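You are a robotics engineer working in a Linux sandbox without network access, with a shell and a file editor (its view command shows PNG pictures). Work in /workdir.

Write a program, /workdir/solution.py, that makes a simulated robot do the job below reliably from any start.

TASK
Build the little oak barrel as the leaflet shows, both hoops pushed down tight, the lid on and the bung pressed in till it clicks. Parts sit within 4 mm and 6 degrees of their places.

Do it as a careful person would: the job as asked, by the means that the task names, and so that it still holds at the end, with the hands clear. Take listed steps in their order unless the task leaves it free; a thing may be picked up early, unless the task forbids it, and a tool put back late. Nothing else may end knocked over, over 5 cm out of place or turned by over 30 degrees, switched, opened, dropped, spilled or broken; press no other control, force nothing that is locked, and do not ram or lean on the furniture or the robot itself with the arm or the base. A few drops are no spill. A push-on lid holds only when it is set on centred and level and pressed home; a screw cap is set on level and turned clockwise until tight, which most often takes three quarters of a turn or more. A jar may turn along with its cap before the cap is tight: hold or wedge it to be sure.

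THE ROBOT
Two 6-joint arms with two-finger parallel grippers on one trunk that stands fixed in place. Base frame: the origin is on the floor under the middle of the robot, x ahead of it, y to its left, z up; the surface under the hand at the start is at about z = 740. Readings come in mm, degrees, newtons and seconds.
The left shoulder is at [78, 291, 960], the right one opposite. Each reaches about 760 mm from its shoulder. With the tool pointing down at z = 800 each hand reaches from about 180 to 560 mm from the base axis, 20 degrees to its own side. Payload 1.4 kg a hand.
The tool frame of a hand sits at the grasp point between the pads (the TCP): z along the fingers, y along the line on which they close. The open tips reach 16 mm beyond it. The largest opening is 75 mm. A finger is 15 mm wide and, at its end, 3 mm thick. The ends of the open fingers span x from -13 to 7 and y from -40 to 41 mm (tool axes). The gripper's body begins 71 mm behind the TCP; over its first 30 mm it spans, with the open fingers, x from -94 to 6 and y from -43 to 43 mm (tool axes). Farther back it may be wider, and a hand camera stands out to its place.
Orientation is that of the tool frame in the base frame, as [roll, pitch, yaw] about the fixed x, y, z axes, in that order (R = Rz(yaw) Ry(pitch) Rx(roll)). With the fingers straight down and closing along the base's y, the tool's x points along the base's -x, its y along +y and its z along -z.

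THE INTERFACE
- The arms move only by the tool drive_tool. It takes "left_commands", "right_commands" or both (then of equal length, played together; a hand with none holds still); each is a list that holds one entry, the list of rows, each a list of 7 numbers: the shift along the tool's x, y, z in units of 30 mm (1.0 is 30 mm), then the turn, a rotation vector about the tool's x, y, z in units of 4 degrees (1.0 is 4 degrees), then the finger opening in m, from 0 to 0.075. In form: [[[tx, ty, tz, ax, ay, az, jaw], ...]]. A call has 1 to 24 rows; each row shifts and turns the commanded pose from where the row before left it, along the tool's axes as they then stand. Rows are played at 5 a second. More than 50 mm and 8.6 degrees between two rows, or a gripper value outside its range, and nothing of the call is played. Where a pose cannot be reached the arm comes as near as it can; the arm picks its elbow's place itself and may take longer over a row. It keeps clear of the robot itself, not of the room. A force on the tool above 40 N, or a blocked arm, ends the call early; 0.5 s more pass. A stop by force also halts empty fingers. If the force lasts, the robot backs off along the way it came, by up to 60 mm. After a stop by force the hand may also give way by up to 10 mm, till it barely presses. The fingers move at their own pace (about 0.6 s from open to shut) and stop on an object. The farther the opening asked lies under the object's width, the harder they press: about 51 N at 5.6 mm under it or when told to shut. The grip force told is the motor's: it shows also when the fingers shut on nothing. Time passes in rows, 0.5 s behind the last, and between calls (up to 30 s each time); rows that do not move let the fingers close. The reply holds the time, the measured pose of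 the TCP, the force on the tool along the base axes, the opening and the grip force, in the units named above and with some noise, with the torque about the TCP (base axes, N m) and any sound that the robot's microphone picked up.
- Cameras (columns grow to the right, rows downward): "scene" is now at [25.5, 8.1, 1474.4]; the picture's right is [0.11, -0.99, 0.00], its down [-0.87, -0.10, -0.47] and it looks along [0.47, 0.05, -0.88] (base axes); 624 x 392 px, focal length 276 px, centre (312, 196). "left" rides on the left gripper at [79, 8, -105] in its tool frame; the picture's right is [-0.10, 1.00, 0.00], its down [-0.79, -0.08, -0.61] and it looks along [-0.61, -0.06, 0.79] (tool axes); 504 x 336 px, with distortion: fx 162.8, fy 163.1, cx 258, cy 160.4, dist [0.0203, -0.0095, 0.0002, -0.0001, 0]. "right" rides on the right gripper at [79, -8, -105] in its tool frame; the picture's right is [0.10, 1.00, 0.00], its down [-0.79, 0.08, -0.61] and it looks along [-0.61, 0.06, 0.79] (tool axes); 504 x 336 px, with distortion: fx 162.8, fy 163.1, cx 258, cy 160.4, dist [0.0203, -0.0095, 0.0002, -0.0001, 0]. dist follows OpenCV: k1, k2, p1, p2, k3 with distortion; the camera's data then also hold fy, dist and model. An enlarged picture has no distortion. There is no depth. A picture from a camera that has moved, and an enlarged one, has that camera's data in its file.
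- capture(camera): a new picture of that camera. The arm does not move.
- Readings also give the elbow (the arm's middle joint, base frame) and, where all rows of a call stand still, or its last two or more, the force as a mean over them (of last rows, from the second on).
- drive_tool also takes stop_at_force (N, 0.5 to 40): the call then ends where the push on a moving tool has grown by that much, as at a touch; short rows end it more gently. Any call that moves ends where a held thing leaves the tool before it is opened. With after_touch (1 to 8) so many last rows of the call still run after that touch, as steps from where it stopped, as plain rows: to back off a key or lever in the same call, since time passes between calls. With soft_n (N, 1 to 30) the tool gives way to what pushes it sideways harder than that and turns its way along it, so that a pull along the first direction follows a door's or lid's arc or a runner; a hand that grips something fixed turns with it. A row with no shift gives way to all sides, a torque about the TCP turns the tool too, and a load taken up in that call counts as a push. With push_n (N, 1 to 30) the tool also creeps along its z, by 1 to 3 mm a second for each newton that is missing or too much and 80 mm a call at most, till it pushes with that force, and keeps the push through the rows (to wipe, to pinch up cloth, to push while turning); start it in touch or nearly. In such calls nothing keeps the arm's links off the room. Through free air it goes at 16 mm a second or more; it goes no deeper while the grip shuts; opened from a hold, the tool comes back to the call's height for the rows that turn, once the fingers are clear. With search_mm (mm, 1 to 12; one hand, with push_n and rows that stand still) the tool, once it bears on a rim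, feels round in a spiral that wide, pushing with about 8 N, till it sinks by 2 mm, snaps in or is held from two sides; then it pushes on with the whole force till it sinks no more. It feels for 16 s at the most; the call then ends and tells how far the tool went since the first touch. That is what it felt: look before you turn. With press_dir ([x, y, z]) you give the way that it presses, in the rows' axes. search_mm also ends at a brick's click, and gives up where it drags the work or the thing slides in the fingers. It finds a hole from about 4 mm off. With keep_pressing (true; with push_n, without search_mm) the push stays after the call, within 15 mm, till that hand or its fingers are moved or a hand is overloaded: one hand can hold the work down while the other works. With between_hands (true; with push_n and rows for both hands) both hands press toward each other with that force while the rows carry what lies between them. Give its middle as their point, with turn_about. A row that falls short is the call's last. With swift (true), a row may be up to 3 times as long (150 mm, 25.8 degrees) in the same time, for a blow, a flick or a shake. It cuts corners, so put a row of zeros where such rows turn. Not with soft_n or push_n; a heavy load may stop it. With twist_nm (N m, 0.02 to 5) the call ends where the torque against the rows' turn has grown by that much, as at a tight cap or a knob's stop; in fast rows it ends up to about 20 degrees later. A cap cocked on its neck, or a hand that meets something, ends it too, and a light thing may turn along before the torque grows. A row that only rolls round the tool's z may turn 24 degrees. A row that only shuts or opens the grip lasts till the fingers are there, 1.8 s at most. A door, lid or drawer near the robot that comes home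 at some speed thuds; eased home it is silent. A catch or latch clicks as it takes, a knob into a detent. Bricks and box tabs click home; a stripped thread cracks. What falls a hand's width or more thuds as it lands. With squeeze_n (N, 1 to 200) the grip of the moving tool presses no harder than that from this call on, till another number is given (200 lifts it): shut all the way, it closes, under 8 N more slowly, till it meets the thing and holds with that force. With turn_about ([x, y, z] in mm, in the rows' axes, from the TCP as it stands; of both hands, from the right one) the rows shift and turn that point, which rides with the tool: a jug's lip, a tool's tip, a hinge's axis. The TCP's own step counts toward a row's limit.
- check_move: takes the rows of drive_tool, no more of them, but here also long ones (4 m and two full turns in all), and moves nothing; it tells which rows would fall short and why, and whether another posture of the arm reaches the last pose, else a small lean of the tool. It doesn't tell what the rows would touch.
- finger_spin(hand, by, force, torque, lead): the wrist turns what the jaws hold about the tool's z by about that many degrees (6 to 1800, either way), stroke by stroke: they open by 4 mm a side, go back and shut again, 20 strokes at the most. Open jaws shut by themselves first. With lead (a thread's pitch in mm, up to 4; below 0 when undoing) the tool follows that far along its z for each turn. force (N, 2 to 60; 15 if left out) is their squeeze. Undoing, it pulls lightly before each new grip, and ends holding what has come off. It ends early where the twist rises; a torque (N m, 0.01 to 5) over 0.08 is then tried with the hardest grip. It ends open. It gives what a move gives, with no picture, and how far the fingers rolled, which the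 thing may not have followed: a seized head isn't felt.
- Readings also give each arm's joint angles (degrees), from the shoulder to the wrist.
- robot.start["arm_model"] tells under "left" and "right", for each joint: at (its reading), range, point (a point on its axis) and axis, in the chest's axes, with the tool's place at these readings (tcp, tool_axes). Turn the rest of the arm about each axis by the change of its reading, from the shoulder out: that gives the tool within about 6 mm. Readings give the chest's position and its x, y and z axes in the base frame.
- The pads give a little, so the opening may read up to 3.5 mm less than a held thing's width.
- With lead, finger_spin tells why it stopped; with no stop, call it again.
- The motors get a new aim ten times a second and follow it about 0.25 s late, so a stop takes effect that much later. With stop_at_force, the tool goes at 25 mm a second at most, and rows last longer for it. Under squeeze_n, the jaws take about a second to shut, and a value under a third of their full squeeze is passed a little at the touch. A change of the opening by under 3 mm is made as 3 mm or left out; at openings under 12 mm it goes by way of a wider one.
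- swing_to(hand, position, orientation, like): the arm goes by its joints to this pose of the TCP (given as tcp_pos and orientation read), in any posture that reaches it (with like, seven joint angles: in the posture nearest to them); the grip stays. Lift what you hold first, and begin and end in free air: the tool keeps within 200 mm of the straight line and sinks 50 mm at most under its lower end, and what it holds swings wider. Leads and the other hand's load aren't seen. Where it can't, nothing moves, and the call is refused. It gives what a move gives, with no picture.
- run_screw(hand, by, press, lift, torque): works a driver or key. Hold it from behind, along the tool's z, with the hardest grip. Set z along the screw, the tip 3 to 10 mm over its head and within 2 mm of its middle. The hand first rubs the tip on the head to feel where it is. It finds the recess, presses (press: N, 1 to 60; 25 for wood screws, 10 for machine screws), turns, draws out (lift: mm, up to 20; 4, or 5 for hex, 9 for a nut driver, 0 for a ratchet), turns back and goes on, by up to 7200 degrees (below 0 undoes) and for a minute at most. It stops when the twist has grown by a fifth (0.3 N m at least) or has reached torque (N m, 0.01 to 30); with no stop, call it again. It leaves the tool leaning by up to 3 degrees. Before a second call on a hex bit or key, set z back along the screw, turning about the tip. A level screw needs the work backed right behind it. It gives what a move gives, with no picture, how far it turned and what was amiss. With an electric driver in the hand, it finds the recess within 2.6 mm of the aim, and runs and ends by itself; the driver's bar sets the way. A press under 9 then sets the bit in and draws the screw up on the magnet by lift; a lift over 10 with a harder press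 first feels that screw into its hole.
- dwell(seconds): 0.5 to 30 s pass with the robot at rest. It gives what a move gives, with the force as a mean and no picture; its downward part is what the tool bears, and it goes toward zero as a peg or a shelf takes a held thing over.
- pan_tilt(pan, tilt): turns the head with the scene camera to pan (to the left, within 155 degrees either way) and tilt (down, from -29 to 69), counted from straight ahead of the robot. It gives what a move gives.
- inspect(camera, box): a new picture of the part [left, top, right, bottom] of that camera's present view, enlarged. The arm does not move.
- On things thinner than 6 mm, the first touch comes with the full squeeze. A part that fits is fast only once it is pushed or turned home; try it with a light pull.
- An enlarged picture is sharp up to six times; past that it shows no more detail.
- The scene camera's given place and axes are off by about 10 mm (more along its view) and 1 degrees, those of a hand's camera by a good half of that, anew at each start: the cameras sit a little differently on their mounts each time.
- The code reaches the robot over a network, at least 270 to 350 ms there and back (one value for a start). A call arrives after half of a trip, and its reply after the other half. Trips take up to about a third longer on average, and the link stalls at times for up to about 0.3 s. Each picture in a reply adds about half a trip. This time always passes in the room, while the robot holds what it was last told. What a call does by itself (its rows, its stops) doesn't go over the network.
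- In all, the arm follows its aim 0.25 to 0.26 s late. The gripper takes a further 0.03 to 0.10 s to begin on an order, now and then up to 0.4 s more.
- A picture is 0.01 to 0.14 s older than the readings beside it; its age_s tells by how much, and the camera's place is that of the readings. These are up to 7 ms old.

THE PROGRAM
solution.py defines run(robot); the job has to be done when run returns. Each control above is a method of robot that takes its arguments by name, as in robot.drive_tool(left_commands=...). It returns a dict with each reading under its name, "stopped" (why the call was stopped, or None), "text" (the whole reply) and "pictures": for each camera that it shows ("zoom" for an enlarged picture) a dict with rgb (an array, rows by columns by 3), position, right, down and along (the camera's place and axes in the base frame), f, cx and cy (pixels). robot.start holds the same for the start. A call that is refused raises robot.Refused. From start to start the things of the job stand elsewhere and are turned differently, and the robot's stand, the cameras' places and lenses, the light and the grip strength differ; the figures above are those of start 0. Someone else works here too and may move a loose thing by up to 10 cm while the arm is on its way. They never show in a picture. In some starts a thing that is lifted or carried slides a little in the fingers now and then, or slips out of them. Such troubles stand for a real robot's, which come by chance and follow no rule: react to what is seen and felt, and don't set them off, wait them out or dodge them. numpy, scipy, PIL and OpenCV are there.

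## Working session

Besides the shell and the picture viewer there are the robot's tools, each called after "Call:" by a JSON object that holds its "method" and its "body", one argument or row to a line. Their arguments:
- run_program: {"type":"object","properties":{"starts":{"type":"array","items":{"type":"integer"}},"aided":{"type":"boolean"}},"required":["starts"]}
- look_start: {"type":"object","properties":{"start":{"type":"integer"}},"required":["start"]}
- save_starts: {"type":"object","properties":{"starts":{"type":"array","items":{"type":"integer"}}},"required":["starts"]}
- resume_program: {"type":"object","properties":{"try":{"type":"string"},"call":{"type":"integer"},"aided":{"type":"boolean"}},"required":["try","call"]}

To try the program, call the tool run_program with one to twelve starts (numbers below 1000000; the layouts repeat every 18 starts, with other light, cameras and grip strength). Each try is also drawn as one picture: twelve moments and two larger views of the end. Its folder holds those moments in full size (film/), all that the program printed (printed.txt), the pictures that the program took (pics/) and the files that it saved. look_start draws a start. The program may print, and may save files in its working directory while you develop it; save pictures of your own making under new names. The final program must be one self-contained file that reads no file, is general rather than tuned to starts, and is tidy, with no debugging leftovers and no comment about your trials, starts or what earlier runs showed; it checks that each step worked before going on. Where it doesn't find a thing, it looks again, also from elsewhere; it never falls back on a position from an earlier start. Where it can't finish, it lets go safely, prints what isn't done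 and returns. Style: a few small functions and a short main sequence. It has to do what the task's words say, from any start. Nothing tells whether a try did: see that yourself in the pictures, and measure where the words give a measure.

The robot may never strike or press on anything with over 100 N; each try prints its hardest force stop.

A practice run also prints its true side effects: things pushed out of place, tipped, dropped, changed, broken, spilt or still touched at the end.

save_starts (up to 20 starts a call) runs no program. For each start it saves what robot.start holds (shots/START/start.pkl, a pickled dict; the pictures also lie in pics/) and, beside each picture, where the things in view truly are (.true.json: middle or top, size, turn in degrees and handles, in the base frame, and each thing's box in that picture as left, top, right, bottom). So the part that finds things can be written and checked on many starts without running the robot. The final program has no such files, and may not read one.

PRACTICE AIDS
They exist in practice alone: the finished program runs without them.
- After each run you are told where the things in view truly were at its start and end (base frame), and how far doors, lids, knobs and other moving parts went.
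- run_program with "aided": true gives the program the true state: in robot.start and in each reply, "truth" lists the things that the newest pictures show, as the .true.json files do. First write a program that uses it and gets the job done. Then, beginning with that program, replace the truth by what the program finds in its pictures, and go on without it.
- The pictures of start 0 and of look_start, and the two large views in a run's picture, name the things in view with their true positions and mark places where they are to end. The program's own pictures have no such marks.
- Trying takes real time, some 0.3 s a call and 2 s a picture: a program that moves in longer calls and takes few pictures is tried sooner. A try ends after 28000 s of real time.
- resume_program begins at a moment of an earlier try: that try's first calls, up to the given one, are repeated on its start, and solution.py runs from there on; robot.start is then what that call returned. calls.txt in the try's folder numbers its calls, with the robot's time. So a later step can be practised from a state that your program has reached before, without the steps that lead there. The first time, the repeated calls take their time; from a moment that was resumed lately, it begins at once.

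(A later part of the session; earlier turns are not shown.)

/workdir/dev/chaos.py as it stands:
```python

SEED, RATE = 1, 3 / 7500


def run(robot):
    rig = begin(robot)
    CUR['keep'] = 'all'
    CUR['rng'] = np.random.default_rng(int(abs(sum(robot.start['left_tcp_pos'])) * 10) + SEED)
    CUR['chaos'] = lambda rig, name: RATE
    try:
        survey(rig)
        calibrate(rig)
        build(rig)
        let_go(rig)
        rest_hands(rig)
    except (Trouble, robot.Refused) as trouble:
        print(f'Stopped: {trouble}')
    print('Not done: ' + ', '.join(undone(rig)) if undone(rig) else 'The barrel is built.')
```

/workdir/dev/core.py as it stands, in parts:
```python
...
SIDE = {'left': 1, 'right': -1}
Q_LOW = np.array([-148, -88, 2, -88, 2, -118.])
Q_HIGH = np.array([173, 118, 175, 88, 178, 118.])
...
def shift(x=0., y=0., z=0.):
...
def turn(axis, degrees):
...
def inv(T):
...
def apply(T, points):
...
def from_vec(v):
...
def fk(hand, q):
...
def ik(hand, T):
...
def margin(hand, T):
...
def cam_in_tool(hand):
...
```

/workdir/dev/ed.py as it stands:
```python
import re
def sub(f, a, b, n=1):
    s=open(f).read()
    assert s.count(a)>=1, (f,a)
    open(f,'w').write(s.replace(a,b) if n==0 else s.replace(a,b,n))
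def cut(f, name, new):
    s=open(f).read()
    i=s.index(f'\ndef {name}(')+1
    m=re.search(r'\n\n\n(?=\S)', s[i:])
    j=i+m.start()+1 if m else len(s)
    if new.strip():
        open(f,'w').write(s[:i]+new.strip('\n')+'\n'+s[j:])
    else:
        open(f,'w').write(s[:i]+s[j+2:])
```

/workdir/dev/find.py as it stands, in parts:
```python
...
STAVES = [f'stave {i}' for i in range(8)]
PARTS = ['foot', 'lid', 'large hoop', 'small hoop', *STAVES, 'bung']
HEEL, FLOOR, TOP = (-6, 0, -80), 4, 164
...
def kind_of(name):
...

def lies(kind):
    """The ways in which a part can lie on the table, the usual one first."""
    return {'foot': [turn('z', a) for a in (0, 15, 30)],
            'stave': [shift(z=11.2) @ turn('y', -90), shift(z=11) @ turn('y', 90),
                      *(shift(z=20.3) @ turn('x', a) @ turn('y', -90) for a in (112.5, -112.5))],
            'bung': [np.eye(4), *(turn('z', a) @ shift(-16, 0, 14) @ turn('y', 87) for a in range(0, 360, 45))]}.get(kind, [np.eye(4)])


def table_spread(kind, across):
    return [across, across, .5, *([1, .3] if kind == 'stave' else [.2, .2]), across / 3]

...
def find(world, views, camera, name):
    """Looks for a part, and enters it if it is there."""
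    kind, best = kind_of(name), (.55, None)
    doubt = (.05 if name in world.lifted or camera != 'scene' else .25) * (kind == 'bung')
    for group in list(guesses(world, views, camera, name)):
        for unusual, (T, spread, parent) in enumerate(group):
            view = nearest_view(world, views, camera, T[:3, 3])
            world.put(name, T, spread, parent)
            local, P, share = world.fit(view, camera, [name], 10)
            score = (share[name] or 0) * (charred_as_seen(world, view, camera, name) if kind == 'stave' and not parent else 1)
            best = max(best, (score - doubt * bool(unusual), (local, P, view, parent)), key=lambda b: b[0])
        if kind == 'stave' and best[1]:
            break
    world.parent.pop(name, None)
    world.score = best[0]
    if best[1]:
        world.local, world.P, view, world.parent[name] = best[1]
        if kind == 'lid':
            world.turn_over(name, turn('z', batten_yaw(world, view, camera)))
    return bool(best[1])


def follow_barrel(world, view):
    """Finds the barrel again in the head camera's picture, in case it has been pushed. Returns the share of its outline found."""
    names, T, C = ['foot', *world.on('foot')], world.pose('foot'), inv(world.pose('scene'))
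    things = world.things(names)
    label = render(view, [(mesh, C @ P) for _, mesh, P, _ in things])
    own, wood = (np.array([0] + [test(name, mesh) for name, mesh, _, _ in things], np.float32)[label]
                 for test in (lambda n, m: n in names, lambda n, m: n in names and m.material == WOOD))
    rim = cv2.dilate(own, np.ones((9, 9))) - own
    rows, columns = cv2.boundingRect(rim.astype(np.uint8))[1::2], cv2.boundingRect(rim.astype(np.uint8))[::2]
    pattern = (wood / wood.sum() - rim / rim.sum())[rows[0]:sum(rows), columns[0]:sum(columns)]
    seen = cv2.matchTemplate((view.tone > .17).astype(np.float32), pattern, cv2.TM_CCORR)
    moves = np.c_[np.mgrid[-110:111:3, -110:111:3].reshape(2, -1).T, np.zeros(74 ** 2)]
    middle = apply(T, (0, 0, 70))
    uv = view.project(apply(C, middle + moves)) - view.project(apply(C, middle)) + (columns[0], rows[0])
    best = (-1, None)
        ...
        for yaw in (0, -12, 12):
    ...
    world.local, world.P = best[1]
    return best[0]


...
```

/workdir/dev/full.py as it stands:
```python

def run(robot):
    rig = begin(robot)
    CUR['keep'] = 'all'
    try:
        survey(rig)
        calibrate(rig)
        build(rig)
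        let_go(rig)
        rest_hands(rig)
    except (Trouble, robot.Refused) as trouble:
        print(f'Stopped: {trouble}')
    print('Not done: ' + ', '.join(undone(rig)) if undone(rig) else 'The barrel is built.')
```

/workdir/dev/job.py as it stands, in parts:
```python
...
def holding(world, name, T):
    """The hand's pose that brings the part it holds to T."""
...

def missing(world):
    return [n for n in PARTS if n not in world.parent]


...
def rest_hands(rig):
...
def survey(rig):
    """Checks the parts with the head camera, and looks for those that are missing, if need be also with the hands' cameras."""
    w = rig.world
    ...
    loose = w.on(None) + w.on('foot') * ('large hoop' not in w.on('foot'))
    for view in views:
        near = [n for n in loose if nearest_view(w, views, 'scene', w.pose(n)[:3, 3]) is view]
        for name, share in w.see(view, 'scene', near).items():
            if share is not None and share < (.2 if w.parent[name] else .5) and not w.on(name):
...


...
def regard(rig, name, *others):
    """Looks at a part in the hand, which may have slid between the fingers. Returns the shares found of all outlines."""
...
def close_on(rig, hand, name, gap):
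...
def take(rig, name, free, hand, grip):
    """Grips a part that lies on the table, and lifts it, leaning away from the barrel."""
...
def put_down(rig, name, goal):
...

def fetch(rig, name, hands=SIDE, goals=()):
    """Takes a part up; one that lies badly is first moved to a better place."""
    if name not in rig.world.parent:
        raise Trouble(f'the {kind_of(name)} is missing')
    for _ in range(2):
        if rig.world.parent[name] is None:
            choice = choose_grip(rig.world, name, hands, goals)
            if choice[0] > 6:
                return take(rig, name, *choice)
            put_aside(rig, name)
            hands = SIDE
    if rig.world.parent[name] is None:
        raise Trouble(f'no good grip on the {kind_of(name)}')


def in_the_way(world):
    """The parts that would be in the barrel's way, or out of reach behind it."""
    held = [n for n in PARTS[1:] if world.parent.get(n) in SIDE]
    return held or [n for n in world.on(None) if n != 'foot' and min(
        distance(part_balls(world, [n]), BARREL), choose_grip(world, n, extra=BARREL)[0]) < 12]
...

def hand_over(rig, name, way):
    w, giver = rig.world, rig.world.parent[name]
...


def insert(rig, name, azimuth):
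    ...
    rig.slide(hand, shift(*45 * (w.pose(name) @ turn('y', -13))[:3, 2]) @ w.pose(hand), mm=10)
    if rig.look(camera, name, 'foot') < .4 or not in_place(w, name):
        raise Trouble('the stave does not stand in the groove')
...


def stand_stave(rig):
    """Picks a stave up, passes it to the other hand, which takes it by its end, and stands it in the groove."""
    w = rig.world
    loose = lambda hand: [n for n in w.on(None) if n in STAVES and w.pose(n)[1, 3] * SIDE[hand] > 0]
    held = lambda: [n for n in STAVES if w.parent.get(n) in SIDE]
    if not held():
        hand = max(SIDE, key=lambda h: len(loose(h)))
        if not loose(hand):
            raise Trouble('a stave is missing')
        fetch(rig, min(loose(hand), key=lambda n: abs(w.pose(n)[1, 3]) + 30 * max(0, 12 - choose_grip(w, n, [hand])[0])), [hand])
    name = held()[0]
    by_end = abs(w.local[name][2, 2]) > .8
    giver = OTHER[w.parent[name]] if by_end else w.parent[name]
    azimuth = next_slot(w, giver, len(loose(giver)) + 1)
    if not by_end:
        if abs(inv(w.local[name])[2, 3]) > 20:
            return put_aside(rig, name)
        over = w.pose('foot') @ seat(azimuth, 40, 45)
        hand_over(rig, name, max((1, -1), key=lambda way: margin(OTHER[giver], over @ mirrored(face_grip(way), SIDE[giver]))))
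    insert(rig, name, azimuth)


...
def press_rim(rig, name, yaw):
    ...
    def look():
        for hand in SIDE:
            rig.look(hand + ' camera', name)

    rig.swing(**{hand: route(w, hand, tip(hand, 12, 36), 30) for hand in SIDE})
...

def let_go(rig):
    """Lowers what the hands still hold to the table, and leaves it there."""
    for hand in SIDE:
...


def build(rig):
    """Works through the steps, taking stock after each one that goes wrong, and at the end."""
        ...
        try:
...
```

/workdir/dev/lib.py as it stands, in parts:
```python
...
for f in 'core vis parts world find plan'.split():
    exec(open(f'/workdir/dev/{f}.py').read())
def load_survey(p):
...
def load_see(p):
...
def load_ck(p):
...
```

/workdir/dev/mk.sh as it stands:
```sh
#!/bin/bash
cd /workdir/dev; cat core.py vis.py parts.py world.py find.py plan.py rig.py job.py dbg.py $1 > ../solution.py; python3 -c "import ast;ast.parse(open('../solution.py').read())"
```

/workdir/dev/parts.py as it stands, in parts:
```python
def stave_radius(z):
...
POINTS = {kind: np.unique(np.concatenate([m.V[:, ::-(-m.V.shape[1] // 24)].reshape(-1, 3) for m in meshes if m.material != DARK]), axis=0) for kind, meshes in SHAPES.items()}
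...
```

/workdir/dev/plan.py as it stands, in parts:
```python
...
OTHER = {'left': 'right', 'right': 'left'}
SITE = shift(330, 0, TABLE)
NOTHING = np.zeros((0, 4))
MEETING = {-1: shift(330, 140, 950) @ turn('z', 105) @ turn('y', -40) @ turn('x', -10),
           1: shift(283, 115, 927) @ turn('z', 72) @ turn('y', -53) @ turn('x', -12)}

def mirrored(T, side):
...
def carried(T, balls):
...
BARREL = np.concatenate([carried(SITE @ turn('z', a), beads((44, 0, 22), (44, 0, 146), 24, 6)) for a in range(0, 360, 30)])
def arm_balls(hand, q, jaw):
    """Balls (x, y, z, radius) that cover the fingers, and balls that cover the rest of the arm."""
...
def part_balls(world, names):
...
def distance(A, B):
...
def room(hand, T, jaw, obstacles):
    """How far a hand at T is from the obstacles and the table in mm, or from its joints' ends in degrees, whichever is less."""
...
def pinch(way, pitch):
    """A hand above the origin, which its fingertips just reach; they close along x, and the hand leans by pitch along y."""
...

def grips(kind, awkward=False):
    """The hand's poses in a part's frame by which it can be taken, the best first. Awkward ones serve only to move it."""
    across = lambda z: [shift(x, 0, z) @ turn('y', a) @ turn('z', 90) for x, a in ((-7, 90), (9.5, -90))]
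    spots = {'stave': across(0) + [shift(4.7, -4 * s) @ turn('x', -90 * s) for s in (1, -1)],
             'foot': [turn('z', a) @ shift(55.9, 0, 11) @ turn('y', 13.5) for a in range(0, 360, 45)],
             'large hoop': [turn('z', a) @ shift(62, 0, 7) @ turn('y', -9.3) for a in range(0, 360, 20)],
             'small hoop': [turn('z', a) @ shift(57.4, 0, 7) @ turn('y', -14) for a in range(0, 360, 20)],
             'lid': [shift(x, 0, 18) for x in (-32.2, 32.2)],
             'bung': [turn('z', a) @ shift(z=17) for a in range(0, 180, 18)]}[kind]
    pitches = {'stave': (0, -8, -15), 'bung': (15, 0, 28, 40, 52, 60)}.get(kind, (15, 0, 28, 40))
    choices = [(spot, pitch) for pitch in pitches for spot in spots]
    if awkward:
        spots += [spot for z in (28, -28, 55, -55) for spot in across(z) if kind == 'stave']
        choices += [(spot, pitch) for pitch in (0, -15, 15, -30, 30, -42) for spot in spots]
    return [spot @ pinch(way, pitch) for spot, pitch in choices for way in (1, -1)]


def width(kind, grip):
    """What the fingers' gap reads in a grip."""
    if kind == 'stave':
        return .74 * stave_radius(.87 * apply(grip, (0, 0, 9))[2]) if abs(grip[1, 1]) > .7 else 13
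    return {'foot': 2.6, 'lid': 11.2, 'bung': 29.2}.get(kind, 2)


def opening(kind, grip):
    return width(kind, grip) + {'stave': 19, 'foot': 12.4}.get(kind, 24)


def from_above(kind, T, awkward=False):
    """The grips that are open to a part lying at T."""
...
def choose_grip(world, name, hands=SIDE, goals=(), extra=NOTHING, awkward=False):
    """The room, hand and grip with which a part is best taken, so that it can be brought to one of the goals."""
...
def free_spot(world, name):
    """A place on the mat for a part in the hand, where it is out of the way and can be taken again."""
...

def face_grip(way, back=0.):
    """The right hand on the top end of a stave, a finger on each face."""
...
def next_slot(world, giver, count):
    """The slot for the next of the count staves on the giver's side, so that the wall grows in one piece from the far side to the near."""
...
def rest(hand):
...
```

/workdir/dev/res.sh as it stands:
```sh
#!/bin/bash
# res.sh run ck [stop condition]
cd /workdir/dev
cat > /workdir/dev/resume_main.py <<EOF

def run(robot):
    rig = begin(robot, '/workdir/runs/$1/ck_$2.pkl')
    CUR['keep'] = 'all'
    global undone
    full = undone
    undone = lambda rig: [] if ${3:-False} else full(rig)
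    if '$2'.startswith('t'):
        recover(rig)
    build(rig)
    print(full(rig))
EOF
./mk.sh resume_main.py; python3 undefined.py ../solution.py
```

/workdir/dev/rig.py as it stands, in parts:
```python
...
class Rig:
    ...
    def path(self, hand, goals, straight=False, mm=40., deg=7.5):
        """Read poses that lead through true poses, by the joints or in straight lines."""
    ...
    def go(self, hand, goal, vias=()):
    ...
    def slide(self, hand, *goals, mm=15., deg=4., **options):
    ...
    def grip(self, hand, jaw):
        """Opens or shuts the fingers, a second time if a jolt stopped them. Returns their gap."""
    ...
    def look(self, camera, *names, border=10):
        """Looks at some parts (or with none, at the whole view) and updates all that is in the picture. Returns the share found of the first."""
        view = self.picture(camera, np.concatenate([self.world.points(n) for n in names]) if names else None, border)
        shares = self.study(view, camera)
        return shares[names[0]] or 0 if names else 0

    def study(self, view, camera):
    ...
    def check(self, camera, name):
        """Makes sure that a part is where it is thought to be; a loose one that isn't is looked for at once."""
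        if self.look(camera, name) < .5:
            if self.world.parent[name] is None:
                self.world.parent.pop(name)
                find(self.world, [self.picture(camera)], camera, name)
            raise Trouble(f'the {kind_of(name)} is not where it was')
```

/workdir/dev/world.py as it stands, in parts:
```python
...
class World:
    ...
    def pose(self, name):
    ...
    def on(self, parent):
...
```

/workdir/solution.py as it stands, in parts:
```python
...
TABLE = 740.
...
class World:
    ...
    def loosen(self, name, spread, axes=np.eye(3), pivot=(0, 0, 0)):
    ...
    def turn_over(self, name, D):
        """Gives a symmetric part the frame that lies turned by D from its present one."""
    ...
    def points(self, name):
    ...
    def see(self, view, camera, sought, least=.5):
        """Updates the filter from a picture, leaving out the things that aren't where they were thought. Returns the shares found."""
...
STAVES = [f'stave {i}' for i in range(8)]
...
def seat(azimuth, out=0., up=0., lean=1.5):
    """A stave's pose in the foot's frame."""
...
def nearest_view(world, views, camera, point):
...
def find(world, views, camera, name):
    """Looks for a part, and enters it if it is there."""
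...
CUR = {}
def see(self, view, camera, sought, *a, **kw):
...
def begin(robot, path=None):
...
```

View /tmp/m.png

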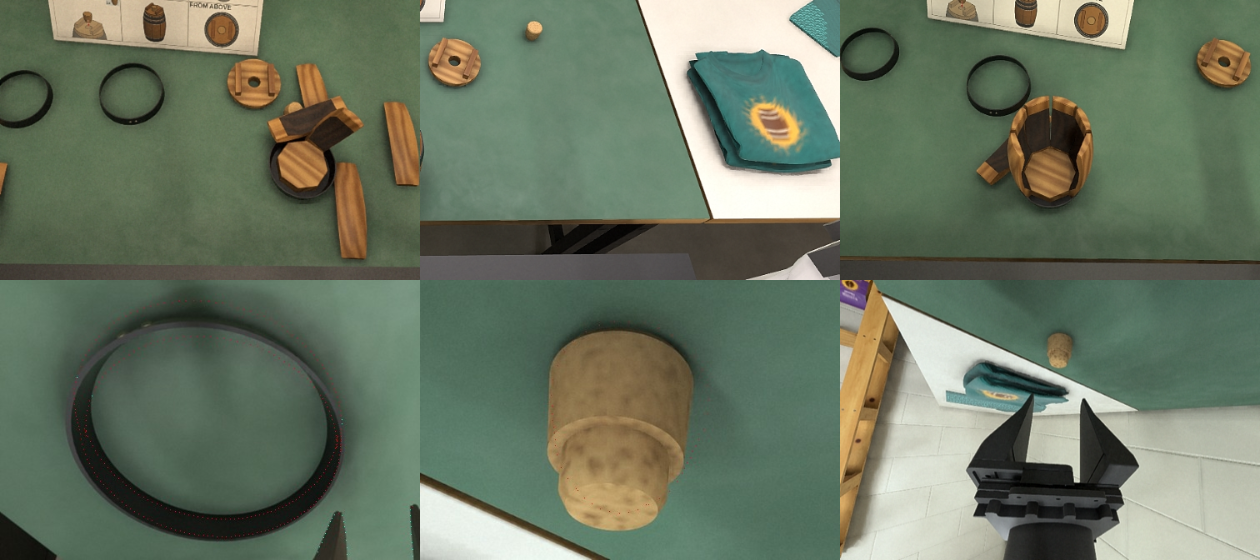

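```bash
cd /workdir/dev; python3 - <<'EOF'
from ed import *
cut('find.py','lies','''
def lies(kind):
    """The ways in which a part can lie on the table, the usual one first."""
    upside_down = shift(z=POINTS[kind][:, 2].max()) @ turn('x', 180)
    return {'foot': [turn('z', a) for a in (0, 15, 30)],
            'stave': [shift(z=11.2) @ turn('y', -90), shift(z=11) @ turn('y', 90),
                      *(shift(z=20.3) @ turn('x', a) @ turn('y', -90) for a in (112.5, -112.5))],
            'bung': [np.eye(4), upside_down, *(turn('z', a) @ shift(-16, 0, 14) @ turn('y', 87) for a in range(0, 360, 45))],
            }.get(kind, [np.eye(4), upside_down])
''')
sub('find.py',"""    doubt = (.05 if name in world.lifted or camera != 'scene' else .25) * (kind == 'bung')
""","""    doubt = 0 if kind in ('stave', 'foot') else .03 if name in world.lifted or camera != 'scene' else .25
""")
cut('plan.py','grips','''
def grips(kind, awkward=False):
    """The hand's poses in a part's frame by which it can be taken, the best first. Awkward ones serve only to move it or turn it over."""
    def around(T, step, end=360):
        return [turn('z', a) @ T for a in range(0, end, step)]

    def across(z, roll=0):
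        return [shift(x, 0, z) @ turn('z', roll) @ turn('y', a) @ turn('z', 90) for x, a in ((-7, 90), (9.5, -90))]

    rim = {'foot': (55.9, 11, 13.5), 'large hoop': (62, 7, -9.3), 'small hoop': (57.4, 7, -14)}
    pitches, others = (15, 0, 28, 40), (0, 15, -15, 30, -30, 40, -42)
    if kind == 'stave':
        spots, pitches = across(0) + [shift(4.7, -4 * s) @ turn('x', -90 * s) for s in (1, -1)], (0, -8, -15)
        more = spots + [T for roll in (0, 10, -10) for z in (28, -28, 50, -50, 68, -68) for T in across(z, roll)]
    elif kind == 'lid':
        spots, more = [shift(x, 0, 18) for x in (-32.2, 32.2)], around(shift(24.5, 0, 6.5) @ turn('x', 180), 30)
    elif kind == 'bung':
        spots, more, others = around(shift(z=17), 18, 180), around(shift(z=9) @ turn('x', 180), 18, 180), (0, 15, 30, 90, 75, 60)
    else:
        r, z, lean = rim[kind]
        spots = around(shift(r, 0, z) @ turn('y', lean), 45 if kind == 'foot' else 20)
        more = [T @ shift(z=3) @ turn('x', 180) for T in spots]
    choices = [(T, pitch) for pitch in pitches for T in spots] + [(T, pitch) for pitch in others for T in more] * awkward
    return [T @ pinch(way, pitch) for T, pitch in choices for way in (1, -1)]
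''')
cut('plan.py','width','''
def width(kind, grip):
    """What the fingers' gap reads in a grip."""
    if kind == 'stave':
        return .74 * stave_radius(.87 * apply(grip, (0, 0, 9))[2]) if abs(grip[1, 1]) > .7 else 13.5
    return {'foot': (2.6, 2.6), 'lid': (11.2, 29), 'bung': (29.2, 21.7)}.get(kind, (2, 2))[int(grip[2, 2] > -.5)]
''')
cut('plan.py','opening','''
def opening(kind, grip):
    return width(kind, grip) + {'stave': 19, 'foot': 12.4, 'lid': 24 if grip[2, 2] < 0 else 10}.get(kind, 24)
''')
cut('plan.py','face_grip','''
def face_grip(way):
    """The right hand on the top end of a stave, a finger on each face."""
    return shift(-5.7, 0, 70) @ turn('y', -13) @ turn('x', 180) @ turn('z', 90 * way) @ turn('y', -20) @ shift(5.5)


def backed(grip, back):
    """A hand drawn back from a grip, along its fingers' middle."""
    return grip @ turn('y', 20) @ shift(z=-back) @ turn('y', -20)
''')
cut('plan.py','meeting','''
def meeting(world, name, wanted):
    """A pose for a part in one hand, and one of the wanted grips, at which the other hand can take it."""
    kind, giver, held = kind_of(name), world.parent[name], inv(world.local[name])
    taker, own = OTHER[giver], np.pad(POINTS[kind][::3], ((0, 0), (0, 1)), constant_values=10)
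    ground = np.r_[BARREL, part_balls(world, world.on(None))[::5]]
    middle = (330, 160 * SIDE[giver], 940)

    def rated(S, grip):
        free = min(margin(giver, S @ held), *(margin(taker, S @ backed(grip, back)) for back in (0, 75)))
        if free < 0:
            return free - 99, S, grip
        others = np.concatenate([*arm_balls(giver, ik(giver, S @ held), opening(kind, held)), ground])
        free = min(room(giver, S @ held, 70, ground), distance(carried(S, own), ground),
                   *(room(taker, S @ backed(grip, back), opening(kind, grip), others) for back in (0, 75)))
        return min(free, 24) - .03 * np.linalg.norm(S[:3, 3] - middle), S, grip

    merit, random = lambda option: option[0], np.random.default_rng(0)
    best = max((rated(mirrored(S, SIDE[giver]), wanted[0]) for S in MEETINGS), key=merit)
    if best[0] > 10:
        return best[1:]
    hands = [fk(giver, random.uniform(Q_LOW, Q_HIGH)) for _ in range(4000)]
    poses = [S for S in (T @ inv(held) for T in hands) if np.linalg.norm(S[:3, 3] - middle) < 250]
    starts = [rated(pose(S[:3, :3], middle), wanted[i]) for S in poses for i in random.integers(len(wanted), size=8)]
    for found in sorted(starts, key=merit)[-10:]:
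        for size in np.linspace(1, .1, 250):
            S = found[1] @ from_vec(size * random.normal(size=6) * [25, 25, 25, 14, 14, 14])
            found = max(found, rated(S, found[2]), rated(found[1], wanted[random.integers(len(wanted))]), key=merit)
        best = max(best, found, key=merit)
    if best[0] < 0:
        raise Trouble(f'no way to pass the {kind} to the other hand')
    return best[1:]
''')
sub('plan.py',"""MEETING = {-1: shift(330, 140, 950) @ turn('z', 105) @ turn('y', -40) @ turn('x', -10),
           1: shift(283, 115, 927) @ turn('z', 72) @ turn('y', -53) @ turn('x', -12)}""","""MEETINGS = [shift(330, 140, 950) @ turn('z', 105) @ turn('y', -40) @ turn('x', -10),
            shift(283, 115, 927) @ turn('z', 72) @ turn('y', -53) @ turn('x', -12)]""")
sub('plan.py',"    return best[1:]\n    hands","    return best[1:]\n    hands") if False else None
EOF
cat > /tmp/a.py <<'EOF'
import sys; sys.path.insert(0,'/workdir/dev')
src=open('/workdir/dev/plan.py').read()
from lib import *
class Trouble(Exception): pass
exec(src.replace('return best[1:]','return best').replace('if best[0] < 0','if False'))
print(np.abs(backed(face_grip(1),75)-(shift(-5.7, 0, 70) @ turn('y', -13) @ shift(z=75) @ turn('x', 180) @ turn('z', 90) @ turn('y', -20) @ shift(5.5))).max())
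w=load_ck('/workdir/runs/025_start2/ck_t331.pkl')
t=time.time();print(choose_grip(w,'stave 4',awkward=True)[:2],time.time()-t)
def case(name,giver,grip,wanted,tag):
    w=load_ck('/workdir/runs/025_start2/ck_t331.pkl')
    w.parent[name]=giver; w.local[name]=inv(grip)
    t=time.time(); m,S,g=meeting(w,name,wanted)
    print(tag,giver,round(m,1),S[:3,3].round(),'giver z',(S@grip)[:3,2],'taker z',(S@g)[:3,2],'cam looks',(S@g@cam_in_tool(OTHER[giver]))[:3,2],f'{time.time()-t:.1f}s')
for giver in SIDE:
  for i,L in enumerate(lies('stave')[:3]):
    for way in (1,-1):
        g=from_above('stave',L)[0]
        if inv(g)[0,2]>0: g=turn('x',180)@g
        fg=mirrored(face_grip(way),SIDE[giver])
        case('stave 4',giver,g,[fg,turn('x',180)@fg],f'stave lie{i} way{way}')
for name in ('small hoop','lid','bung'):
    for i,L in enumerate(lies(name)[1:3]):
        G=from_above(name,L,True)
        for g in (G[0],G[len(G)//2],G[-1]):
            case(name,'left',g,grips(name),f'{name} lie{i+1}')
EOF
python3 /tmp/a.py
```

```text
9.769962616701378e-15
(np.float64(9.911668978363982), 'left') 0.25065088272094727
stave lie0 way1 left 17.2 [283. 115. 927.] giver z [-0.19 -0.57 -0.8 ] taker z [ 0.14  0.9  -0.41] cam looks [-0.49  0.79 -0.37] 0.0s
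stave lie0 way-1 left 23.3 [330. 140. 950.] giver z [ 0.2  -0.74 -0.64] taker z [ 0.3   0.81 -0.51] cam looks [ 0.79  0.59 -0.16] 0.0s
stave lie1 way1 left 24.0 [330. 160. 940.] giver z [ 0.45 -0.38 -0.81] taker z [ 0.28  0.82 -0.49] cam looks [ 0.7   0.71 -0.02] 8.6s
stave lie1 way-1 left 24.0 [330. 160. 940.] giver z [-0.07 -0.46 -0.88] taker z [ 0.68  0.49 -0.55] cam looks [ 0.1   0.78 -0.62] 9.3s
stave lie2 way1 left 23.9 [330. 162. 939.] giver z [ 0.09 -0.84 -0.53] taker z [ 0.38  0.77 -0.51] cam looks [0.1  0.99 0.03] 8.6s
stave lie2 way-1 left 24.0 [330. 160. 940.] giver z [ 0.03 -0.87 -0.49] taker z [-0.12  0.75 -0.65] cam looks [-0.15  0.99 -0.05] 8.8s
stave lie0 way1 right 17.2 [ 283. -115.  927.] giver z [-0.19  0.57 -0.8 ] taker z [ 0.14 -0.9  -0.41] cam looks [-0.49 -0.79 -0.37] 0.0s
stave lie0 way-1 right 23.3 [ 330. -140.  950.] giver z [ 0.2   0.74 -0.64] taker z [ 0.3  -0.81 -0.51] cam looks [ 0.79 -0.59 -0.16] 0.0s
stave lie1 way1 right 24.0 [ 330. -160.  940.] giver z [ 0.45  0.38 -0.81] taker z [ 0.28 -0.82 -0.49] cam looks [ 0.7  -0.71 -0.02] 8.0s
stave lie1 way-1 right 24.0 [ 330. -160.  940.] giver z [-0.07  0.46 -0.88] taker z [ 0.68 -0.49 -0.55] cam looks [ 0.1  -0.78 -0.62] 9.0s
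stave lie2 way1 right 24.0 [ 330. -160.  940.] giver z [ 0.26  0.78 -0.57] taker z [-0.06 -0.83 -0.56] cam looks [-0.26 -0.96  0.04] 9.4s
stave lie2 way-1 right 24.0 [ 330. -160.  940.] giver z [-0.04  0.74 -0.67] taker z [ 0.82 -0.55 -0.15] cam looks [ 0.46 -0.83  0.31] 8.9s
small hoop lie1 left 22.9 [337. 159. 978.] giver z [ 0.51 -0.84 -0.19] taker z [-0.25  0.68 -0.69] cam looks [ 0.31  0.4  -0.86] 6.5s
small hoop lie1 left 23.2 [317. 148. 962.] giver z [ 0.23 -0.85 -0.47] taker z [-0.16  0.7  -0.7 ] cam looks [ 0.36  0.35 -0.87] 7.3s
small hoop lie1 left 24.0 [330. 160. 941.] giver z [ 0.4  -0.83 -0.38] taker z [-0.02  0.96 -0.28] cam looks [ 0.59  0.75 -0.31] 7.2s
lid lie1 left 20.1 [ 402.  113. 1030.] giver z [ 0.53 -0.84 -0.16] taker z [-0.14  0.91 -0.4 ] cam looks [ 0.33  0.6  -0.72] 5.2s
lid lie1 left 22.3 [321. 145. 993.] giver z [ 0.45 -0.86 -0.25] taker z [-0.01  1.    0.01] cam looks [-0.57  0.78  0.25] 6.5s
lid lie1 left 24.0 [330. 160. 940.] giver z [ 0.42 -0.81 -0.41] taker z [-0.1   0.97 -0.21] cam looks [-0.64  0.76  0.08] 8.9s
bung lie1 left 20.9 [ 381.  117. 1019.] giver z [ 0.56 -0.83 -0.07] taker z [ 0.02  0.96 -0.26] cam looks [ 0.59  0.69 -0.41] 5.3s
bung lie1 left 18.6 [ 406.  132. 1101.] giver z [ 0.36 -0.92  0.12] taker z [ 0.08  0.99 -0.1 ] cam looks [ 0.67  0.73 -0.09] 5.5s
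bung lie1 left 22.5 [304. 176. 981.] giver z [ 0.11 -0.89 -0.44] taker z [-0.08  0.99 -0.07] cam looks [0.54 0.84 0.06] 7.1s
bung lie2 left -28.0 [330. 160. 940.] giver z [-0.   -0.03 -1.  ] taker z [ 0.01  0.62 -0.79] cam looks [ 0.41  0.12 -0.91] 8.6s
bung lie2 left 24.0 [331. 160. 941.] giver z [ 0.34 -0.7  -0.63] taker z [ 0.54  0.78 -0.31] cam looks [0.92 0.38 0.03] 8.4s
bung lie2 left 24.0 [331. 160. 940.] giver z [ 0.27 -0.87 -0.42] taker z [ 0.08  0.85 -0.52] cam looks [ 0.67  0.68 -0.31] 8.5s
```

```bash
cd /workdir/dev; python3 - <<'EOF'
from ed import *
sub('plan.py',"spots, more = [shift(x, 0, 18) for x in (-32.2, 32.2)], around(shift(24.5, 0, 6.5) @ turn('x', 180), 30)","spots, more = [shift(x, 0, 18) for x in (-32.2, 32.2)], []")
cut('plan.py','width','''
def width(kind, grip):
    """What the fingers' gap reads in a grip."""
    if kind == 'stave':
        return .74 * stave_radius(.87 * apply(grip, (0, 0, 9))[2]) if abs(grip[1, 1]) > .7 else 14
    return {'foot': 2.6, 'lid': 11.2, 'bung': 21.7 if reversed_grip(grip) else 29.2}.get(kind, 2)
''')
cut('plan.py','opening','''
def opening(kind, grip):
    return min(width(kind, grip) + (12.4 if kind == 'foot' else 24), 66.4)


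def reversed_grip(grip):
    """Whether a round part is held from below or from the side."""
    return grip[2, 2] > -.6
''')
sub('plan.py',"return min(free, 24) - .03 * np.linalg.norm(S[:3, 3] - middle), S, grip","return min(free, 24) - .03 * np.linalg.norm(S[:3, 3] - middle) - 4 * (S @ grip @ cam_in_tool(taker))[2, 2], S, grip")
cut('job.py','fetch','''
def fetch(rig, name, hands=SIDE, goals=()):
    """Gets a part into a hand, so that it can be brought to one of the goals. One that lies badly is moved or turned over first."""
    w = rig.world
    if name not in w.parent:
        raise Trouble(f'the {kind_of(name)} is missing')
    for _ in range(3):
        if w.parent[name] is None:
            choice = choose_grip(w, name, hands, goals)
            take(rig, name, *(choice if choice[0] > 6 else choose_grip(w, name, awkward=True)))
        if name not in STAVES and reversed_grip(inv(w.local[name])):
            hand_over(rig, name, grips(kind_of(name)))
        hand, grip = w.parent[name], inv(w.local[name])
        if abs(grip[2, 3]) < 20 or by_end(w, name) if name in STAVES else max(room(hand, G @ grip, 30, NOTHING) for G in goals) > 3:
            return
        put_down(rig, name, free_spot(w, name))
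        hands = SIDE
    raise Trouble(f'no good grip on the {kind_of(name)}')
''')
cut('job.py','hand_over','''
def hand_over(rig, name, wanted):
    """Passes a part to the other hand, which takes it with one of the wanted grips."""
    w, kind, giver, held = rig.world, kind_of(name), rig.world.parent[name], inv(rig.world.local[name])
    taker, (place, grip) = OTHER[giver], meeting(w, name, wanted)
    rig.jaw[taker] = opening(kind, grip)
    rig.go(giver, holding(w, name, place))
    regard(rig, name)
    rig.go(taker, w.pose(name) @ backed(grip, 75))
    rig.look(taker + ' camera', name)
    rig.slide(taker, w.pose(name) @ backed(grip, 38))
    rig.check(taker + ' camera', name)
    rig.slide(taker, w.pose(name) @ grip, mm=8)
    close_on(rig, taker, name, width(kind, grip))
    w.loosen(name, [1, 1, 1, 1.2, 1.5, 1.5], pivot=apply(grip, (0, 0, 9)))
    rig.grip(giver, opening(kind, held) + 4)
    rig.slide(giver, w.pose(giver) @ shift(z=-50), mm=20)
    rig.look(giver + ' camera', name)
    rig.look(taker + ' camera', name)
    rig.go(giver, rest(giver))
''')
cut('job.py','stand_stave','''
def stand_stave(rig):
    """Picks a stave up, passes it to the other hand, which takes it by its end, and stands it in the groove."""
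    w = rig.world
    loose = lambda hand: [n for n in w.on(None) if n in STAVES and w.pose(n)[1, 3] * SIDE[hand] > 0]
    hand = max(SIDE, key=lambda h: len(loose(h)))
    names = [n for n in STAVES if w.parent.get(n) in SIDE] or sorted(loose(hand), key=lambda n: abs(w.pose(n)[1, 3]))
    if not names:
        raise Trouble('a stave is missing')
    name = next((n for n in names if w.parent[n] or choose_grip(w, n, awkward=True)[0] > 6), names[0])
    fetch(rig, name, [hand])
    giver = OTHER[w.parent[name]] if by_end(w, name) else w.parent[name]
    azimuth = next_slot(w, giver, len(loose(giver)) + 1)
    if not by_end(w, name):
        over = w.pose('foot') @ seat(azimuth, 40, 45)
        grip = max((mirrored(face_grip(way), SIDE[giver]) for way in (1, -1)), key=lambda g: margin(OTHER[giver], over @ g))
        if w.local[name][0, 2] > 0:
            w.turn_over(name, turn('x', 180))
        hand_over(rig, name, [grip])
    insert(rig, name, azimuth)
''')
sub('job.py',"def missing(world):","""def by_end(world, name):
    \"\"\"Whether a stave is held by its end.\"\"\"
    return abs(world.local[name][2, 2]) > .8


def missing(world):""")
sub('job.py',"""    for view in views:
        near = [n for n in loose if nearest_view(w, views, 'scene', w.pose(n)[:3, 3]) is view]
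        for name, share in w.see(view, 'scene', near).items():""","""    nearest = {n: nearest_view(w, views, 'scene', w.pose(n)[:3, 3]) for n in loose}
    for view in views:
        for name, share in w.see(view, 'scene', [n for n in loose if nearest[n] is view]).items():""")
sub('rig.py',"""        return shares[names[0]] or 0 if names else 0
""","""        return shares[names[0]] if names else None
""")
sub('rig.py',"Returns the share found of the first.","Returns the share found of the first, if it shows.")
sub('rig.py',"""        if self.look(camera, name) < .5:
            if self.world.parent[name] is None:
                self.world.parent.pop(name)
""","""        share, loose = self.look(camera, name), self.world.parent[name] is None
        if loose if share is None else share < .5:
            if loose:
                self.world.parent.pop(name)
""")
sub('job.py',"if rig.look(camera, name, 'foot') < .4 or","if (rig.look(camera, name, 'foot') or 0) < .4 or")
cut('job.py','recover','''
def let_go(rig, hand):
    """Lowers what a hand holds to the table, and leaves it there."""
    for name in rig.world.on(hand):
        rig.go(hand, rest(hand))
        rig.slide(hand, shift(z=TABLE - rig.world.points(name)[:, 2].min()) @ rest(hand), mm=5, stop_at_force=8)
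        rig.grip(hand, 75)
        rig.world.parent.pop(name)
        rig.slide(hand, rest(hand))


def recover(rig):
    """Draws the hands back, and takes stock."""
    w = rig.world
    for hand in SIDE:
        if w.on(hand) and rig.grip(hand, 0) < .4 * rig.gripped[hand]:
            w.parent.pop(w.on(hand)[0])
        if not w.on(hand) and rig.jaw[hand] < 1:
            rig.grip(hand, min(w.gap[hand] + 16, 75))
    for hand in sorted(SIDE, key=lambda h: len(w.on(h))):
        back = shift(z=60) @ w.pose(hand) if w.on(hand) else w.pose(hand) @ shift(z=-50)
        if margin(hand, back) > 0:
            rig.slide(hand, back)
    rest_hands(rig)
    for hand, name in [(h, n) for h in SIDE for n in w.on(h)]:
        try:
            regard(rig, name)
        except Trouble:
            let_go(rig, hand)
    survey(rig)
''')
s=open('job.py').read()
i=s.index('def let_go(rig):'); j=s.index('def build(')
open('job.py','w').write(s[:i]+s[j:])
for f in ('main.py','full.py','chaos.py'):
    sub(f,"        let_go(rig)\n","        for hand in SIDE:\n            let_go(rig, hand)\n")
EOF
./mk.sh chaos.py; python3 undefined.py ../solution.py
cat > /tmp/a.py <<'EOF'
import sys; sys.path.insert(0,'/workdir/dev')
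from lib import *
class Trouble(Exception): pass
for f,name in (('025_start16/pic519','bung'),('025_start16/pic514','bung'),('025_start17/pic426','small hoop'),('025_start17/pic437','small hoop')):
    w,v,cam,_=load_see(f'/workdir/runs/{f}.pkl'); w.parent.pop(name,None)
    print(f,cam,find(w,[v],cam,name),round(w.score,2),w.pose(name)[:3,2:].T.round(2) if name in w.parent else '')
w=load_ck('/workdir/runs/025_start2/ck_t331.pkl')
for n in w.on(None):
    if n not in ('foot','stave 4'): w.parent.pop(n)
w.parent['stave 3']='foot'; w.local['stave 3']=seat(180)
for d,rot in ((82,0),(95,0),(110,40)):
  for L in lies('stave')[:2]:
    row=[]
    for a in range(0,360,30):
        w.local['stave 4']=SITE@turn('z',a)@shift(d)@turn('z',90+rot)@L
        row.append(int(choose_grip(w,'stave 4',awkward=True)[0]))
    print(d,rot,row)
EOF
python3 /tmp/a.py
```

```text
undefined set()
unused {'run'}
025_start16/pic519 right camera True 0.95 [[  -0.     -0.     -1.  ]
 [ 302.47 -458.8   770.07]]
025_start16/pic514 scene False 0.55 
025_start17/pic426 scene True 0.78 [[ -0.    -0.    -1.  ]
 [365.99 183.46 756.12]]
025_start17/pic437 left camera True 0.85 [[  0.     0.    -1.  ]
 [366.58 181.51 756.04]]
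82 0 [11, 16, 8, 6, 17, 17, 9, 16, 16, 3, 1, 9]
82 0 [10, 13, 7, 5, 17, 16, 8, 15, 15, 3, 1, 9]
95 0 [16, 16, 18, 17, 19, 19, 14, 19, 19, 14, 11, 16]
95 0 [13, 15, 19, 17, 19, 19, 14, 19, 19, 14, 10, 13]
110 40 [19, 10, 19, 20, 20, 19, 0, -2, 9, 17, 20, 20]
110 40 [19, 10, 18, 20, 20, 19, -2, -2, 8, 17, 20, 20]
```

```bash
cd /workdir/dev; sed -i 's/    if free < 0:\n        raise Trouble(f.the {kind_of(name)} is out of reach/XX/' job.py; python3 - <<'EOF'
from ed import *
sub('job.py',"""    if free < 0:
        raise Trouble(f'the {kind_of(name)} is out of reach')""","""    if free < -6:
        raise Trouble(f'the {kind_of(name)} is out of reach')""")
open('res.sh','w').write('''#!/bin/bash
# res.sh run ck [stop condition] [chaos rate expr] [seed]
cd /workdir/dev
cat > /workdir/dev/resume_main.py <<EOF

def run(robot):
    rig = begin(robot, '/workdir/runs/$1/ck_$2.pkl')
    CUR['keep'] = 'all'
    CUR['rng'], CUR['drops'] = np.random.default_rng(${5:-0}), 0
    CUR['chaos'] = lambda rig, name: ${4:-0}
    global undone
    full = undone
    undone = lambda rig: [] if ${3:-False} else full(rig)
    if '$2'.startswith('t'):
        recover(rig)
    build(rig)
    print(full(rig))
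EOF
./mk.sh resume_main.py; python3 undefined.py ../solution.py
''')
EOF
./res.sh 025_start16 t519 False "(CUR['drops'] < 3 and not reversed_grip(inv(rig.world.local[name]))) / 250"; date
```

```text
undefined set()
unused {'run', 'calibrate'}  File "<stdin>", line 5
    open('res.sh','w').write('''#!/bin/bash
                             ^
SyntaxError: unterminated triple-quoted string literal (detected at line 21)
bash: unexpected EOF while looking for matching `''
```

Call:
{"method": "resume_program", "body": {
  "try": "025_start16",
  "call": 519
}}

```text
start 16: the program crashed; ended at 895 s after 12 calls; force stops 0; side effects: none; picture: runs/026_start16/film.png
truly, at the start (base frame, mm): barrel foot middle [456.0, -64.0, 752.0], turned -99.0 degrees; oak stave middle [275.0, 69.0, 751.0], turned -118.0 degrees; oak stave middle [281.0, -121.0, 751.0], turned -174.0 degrees; oak stave middle [252.0, -234.0, 751.0], turned -172.0 degrees; oak stave middle [263.0, -309.0, 751.0], turned 155.0 degrees; oak stave middle [257.0, 191.0, 751.0], turned -159.0 degrees; oak stave middle [266.0, 302.0, 751.0], turned -151.0 degrees; oak stave middle [275.0, 373.0, 751.0], turned 122.0 degrees; oak stave middle [335.0, 510.0, 751.0], turned 160.0 degrees; large hoop middle [460.0, 216.0, 748.0], turned 161.0 degrees; small hoop middle [541.0, 484.0, 748.0], turned 24.0 degrees; barrel lid middle [454.0, -238.0, 755.0], turned 68.0 degrees; cork bung middle [296.0, -391.0, 755.0], turned -96.0 degrees; barrel leaflet middle [664.0, 4.0, 873.0], turned -93.0 degrees
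truly, at the end (base frame, mm): barrel foot middle [329.0, 0.0, 752.0], turned -113.0 degrees; oak stave middle [280.0, -19.0, 824.0], turned -158.0 degrees; oak stave middle [377.0, -20.0, 824.0], turned -23.0 degrees; oak stave middle [349.0, -48.0, 824.0], turned -68.0 degrees; oak stave middle [308.0, -48.0, 824.0], turned -113.0 degrees; oak stave middle [378.0, 20.0, 824.0], turned 22.0 degrees; oak stave middle [349.0, 49.0, 824.0], turned 67.0 degrees; oak stave middle [309.0, 49.0, 824.0], turned 112.0 degrees; oak stave middle [280.0, 21.0, 824.0], turned 157.0 degrees; large hoop middle [329.0, 1.0, 866.0], turned -172.0 degrees; small hoop middle [329.0, 1.0, 890.0], turned -75.0 degrees; barrel lid middle [330.0, 1.0, 912.0], turned 112.0 degrees; cork bung middle [299.0, -453.0, 755.0], turned 94.0 degrees; folded teal t-shirt middle [353.0, -681.0, 771.0], turned -89.0 degrees; folded teal t-shirt middle [344.0, -678.0, 750.0], turned -91.0 degrees
Trying again: the small hoop is not where it was
Traceback (most recent call last):
  File "solution.py", line 1644, in run
    build(rig)
    ~~~~~^^^^^
  File "solution.py", line 1448, in build
    recover(rig)
    ~~~~~~~^^^^^
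  File "solution.py", line 1618, in recover
    _recover(rig)
    ~~~~~~~~^^^^^
  File "solution.py", line 1439, in recover
    survey(rig)
    ~~~~~~^^^^^
  File "solution.py", line 1562, in g
    out = f(*a, **kw)
  File "solution.py", line 1046, in survey
    find(w, views, 'scene', name)
    ~~~~^^^^^^^^^^^^^^^^^^^^^^^^^
  File "solution.py", line 1562, in g
    out = f(*a, **kw)
  File "solution.py", line 580, in find
    for group in list(guesses(world, views, camera, name)):
                 ~~~~^^^^^^^^^^^^^^^^^^^^^^^^^^^^^^^^^^^^^
  File "solution.py", line 573, in guesses
    yield [(world.pose(base) @ shift(z=z + up), [2, 2, 4, 5, 5, 0], base) for up in (0, 8)]
            ~~~~~~~~~~^^^^^^
  File "solution.py", line 370, in pose
    return self.chain(name)[0]
           ~~~~~~~~~~^^^^^^
  File "solution.py", line 365, in chain
    T, frames = self.chain(self.parent[name])
                           ~~~~~~~~~~~^^^^^^
KeyError: 'foot'
```

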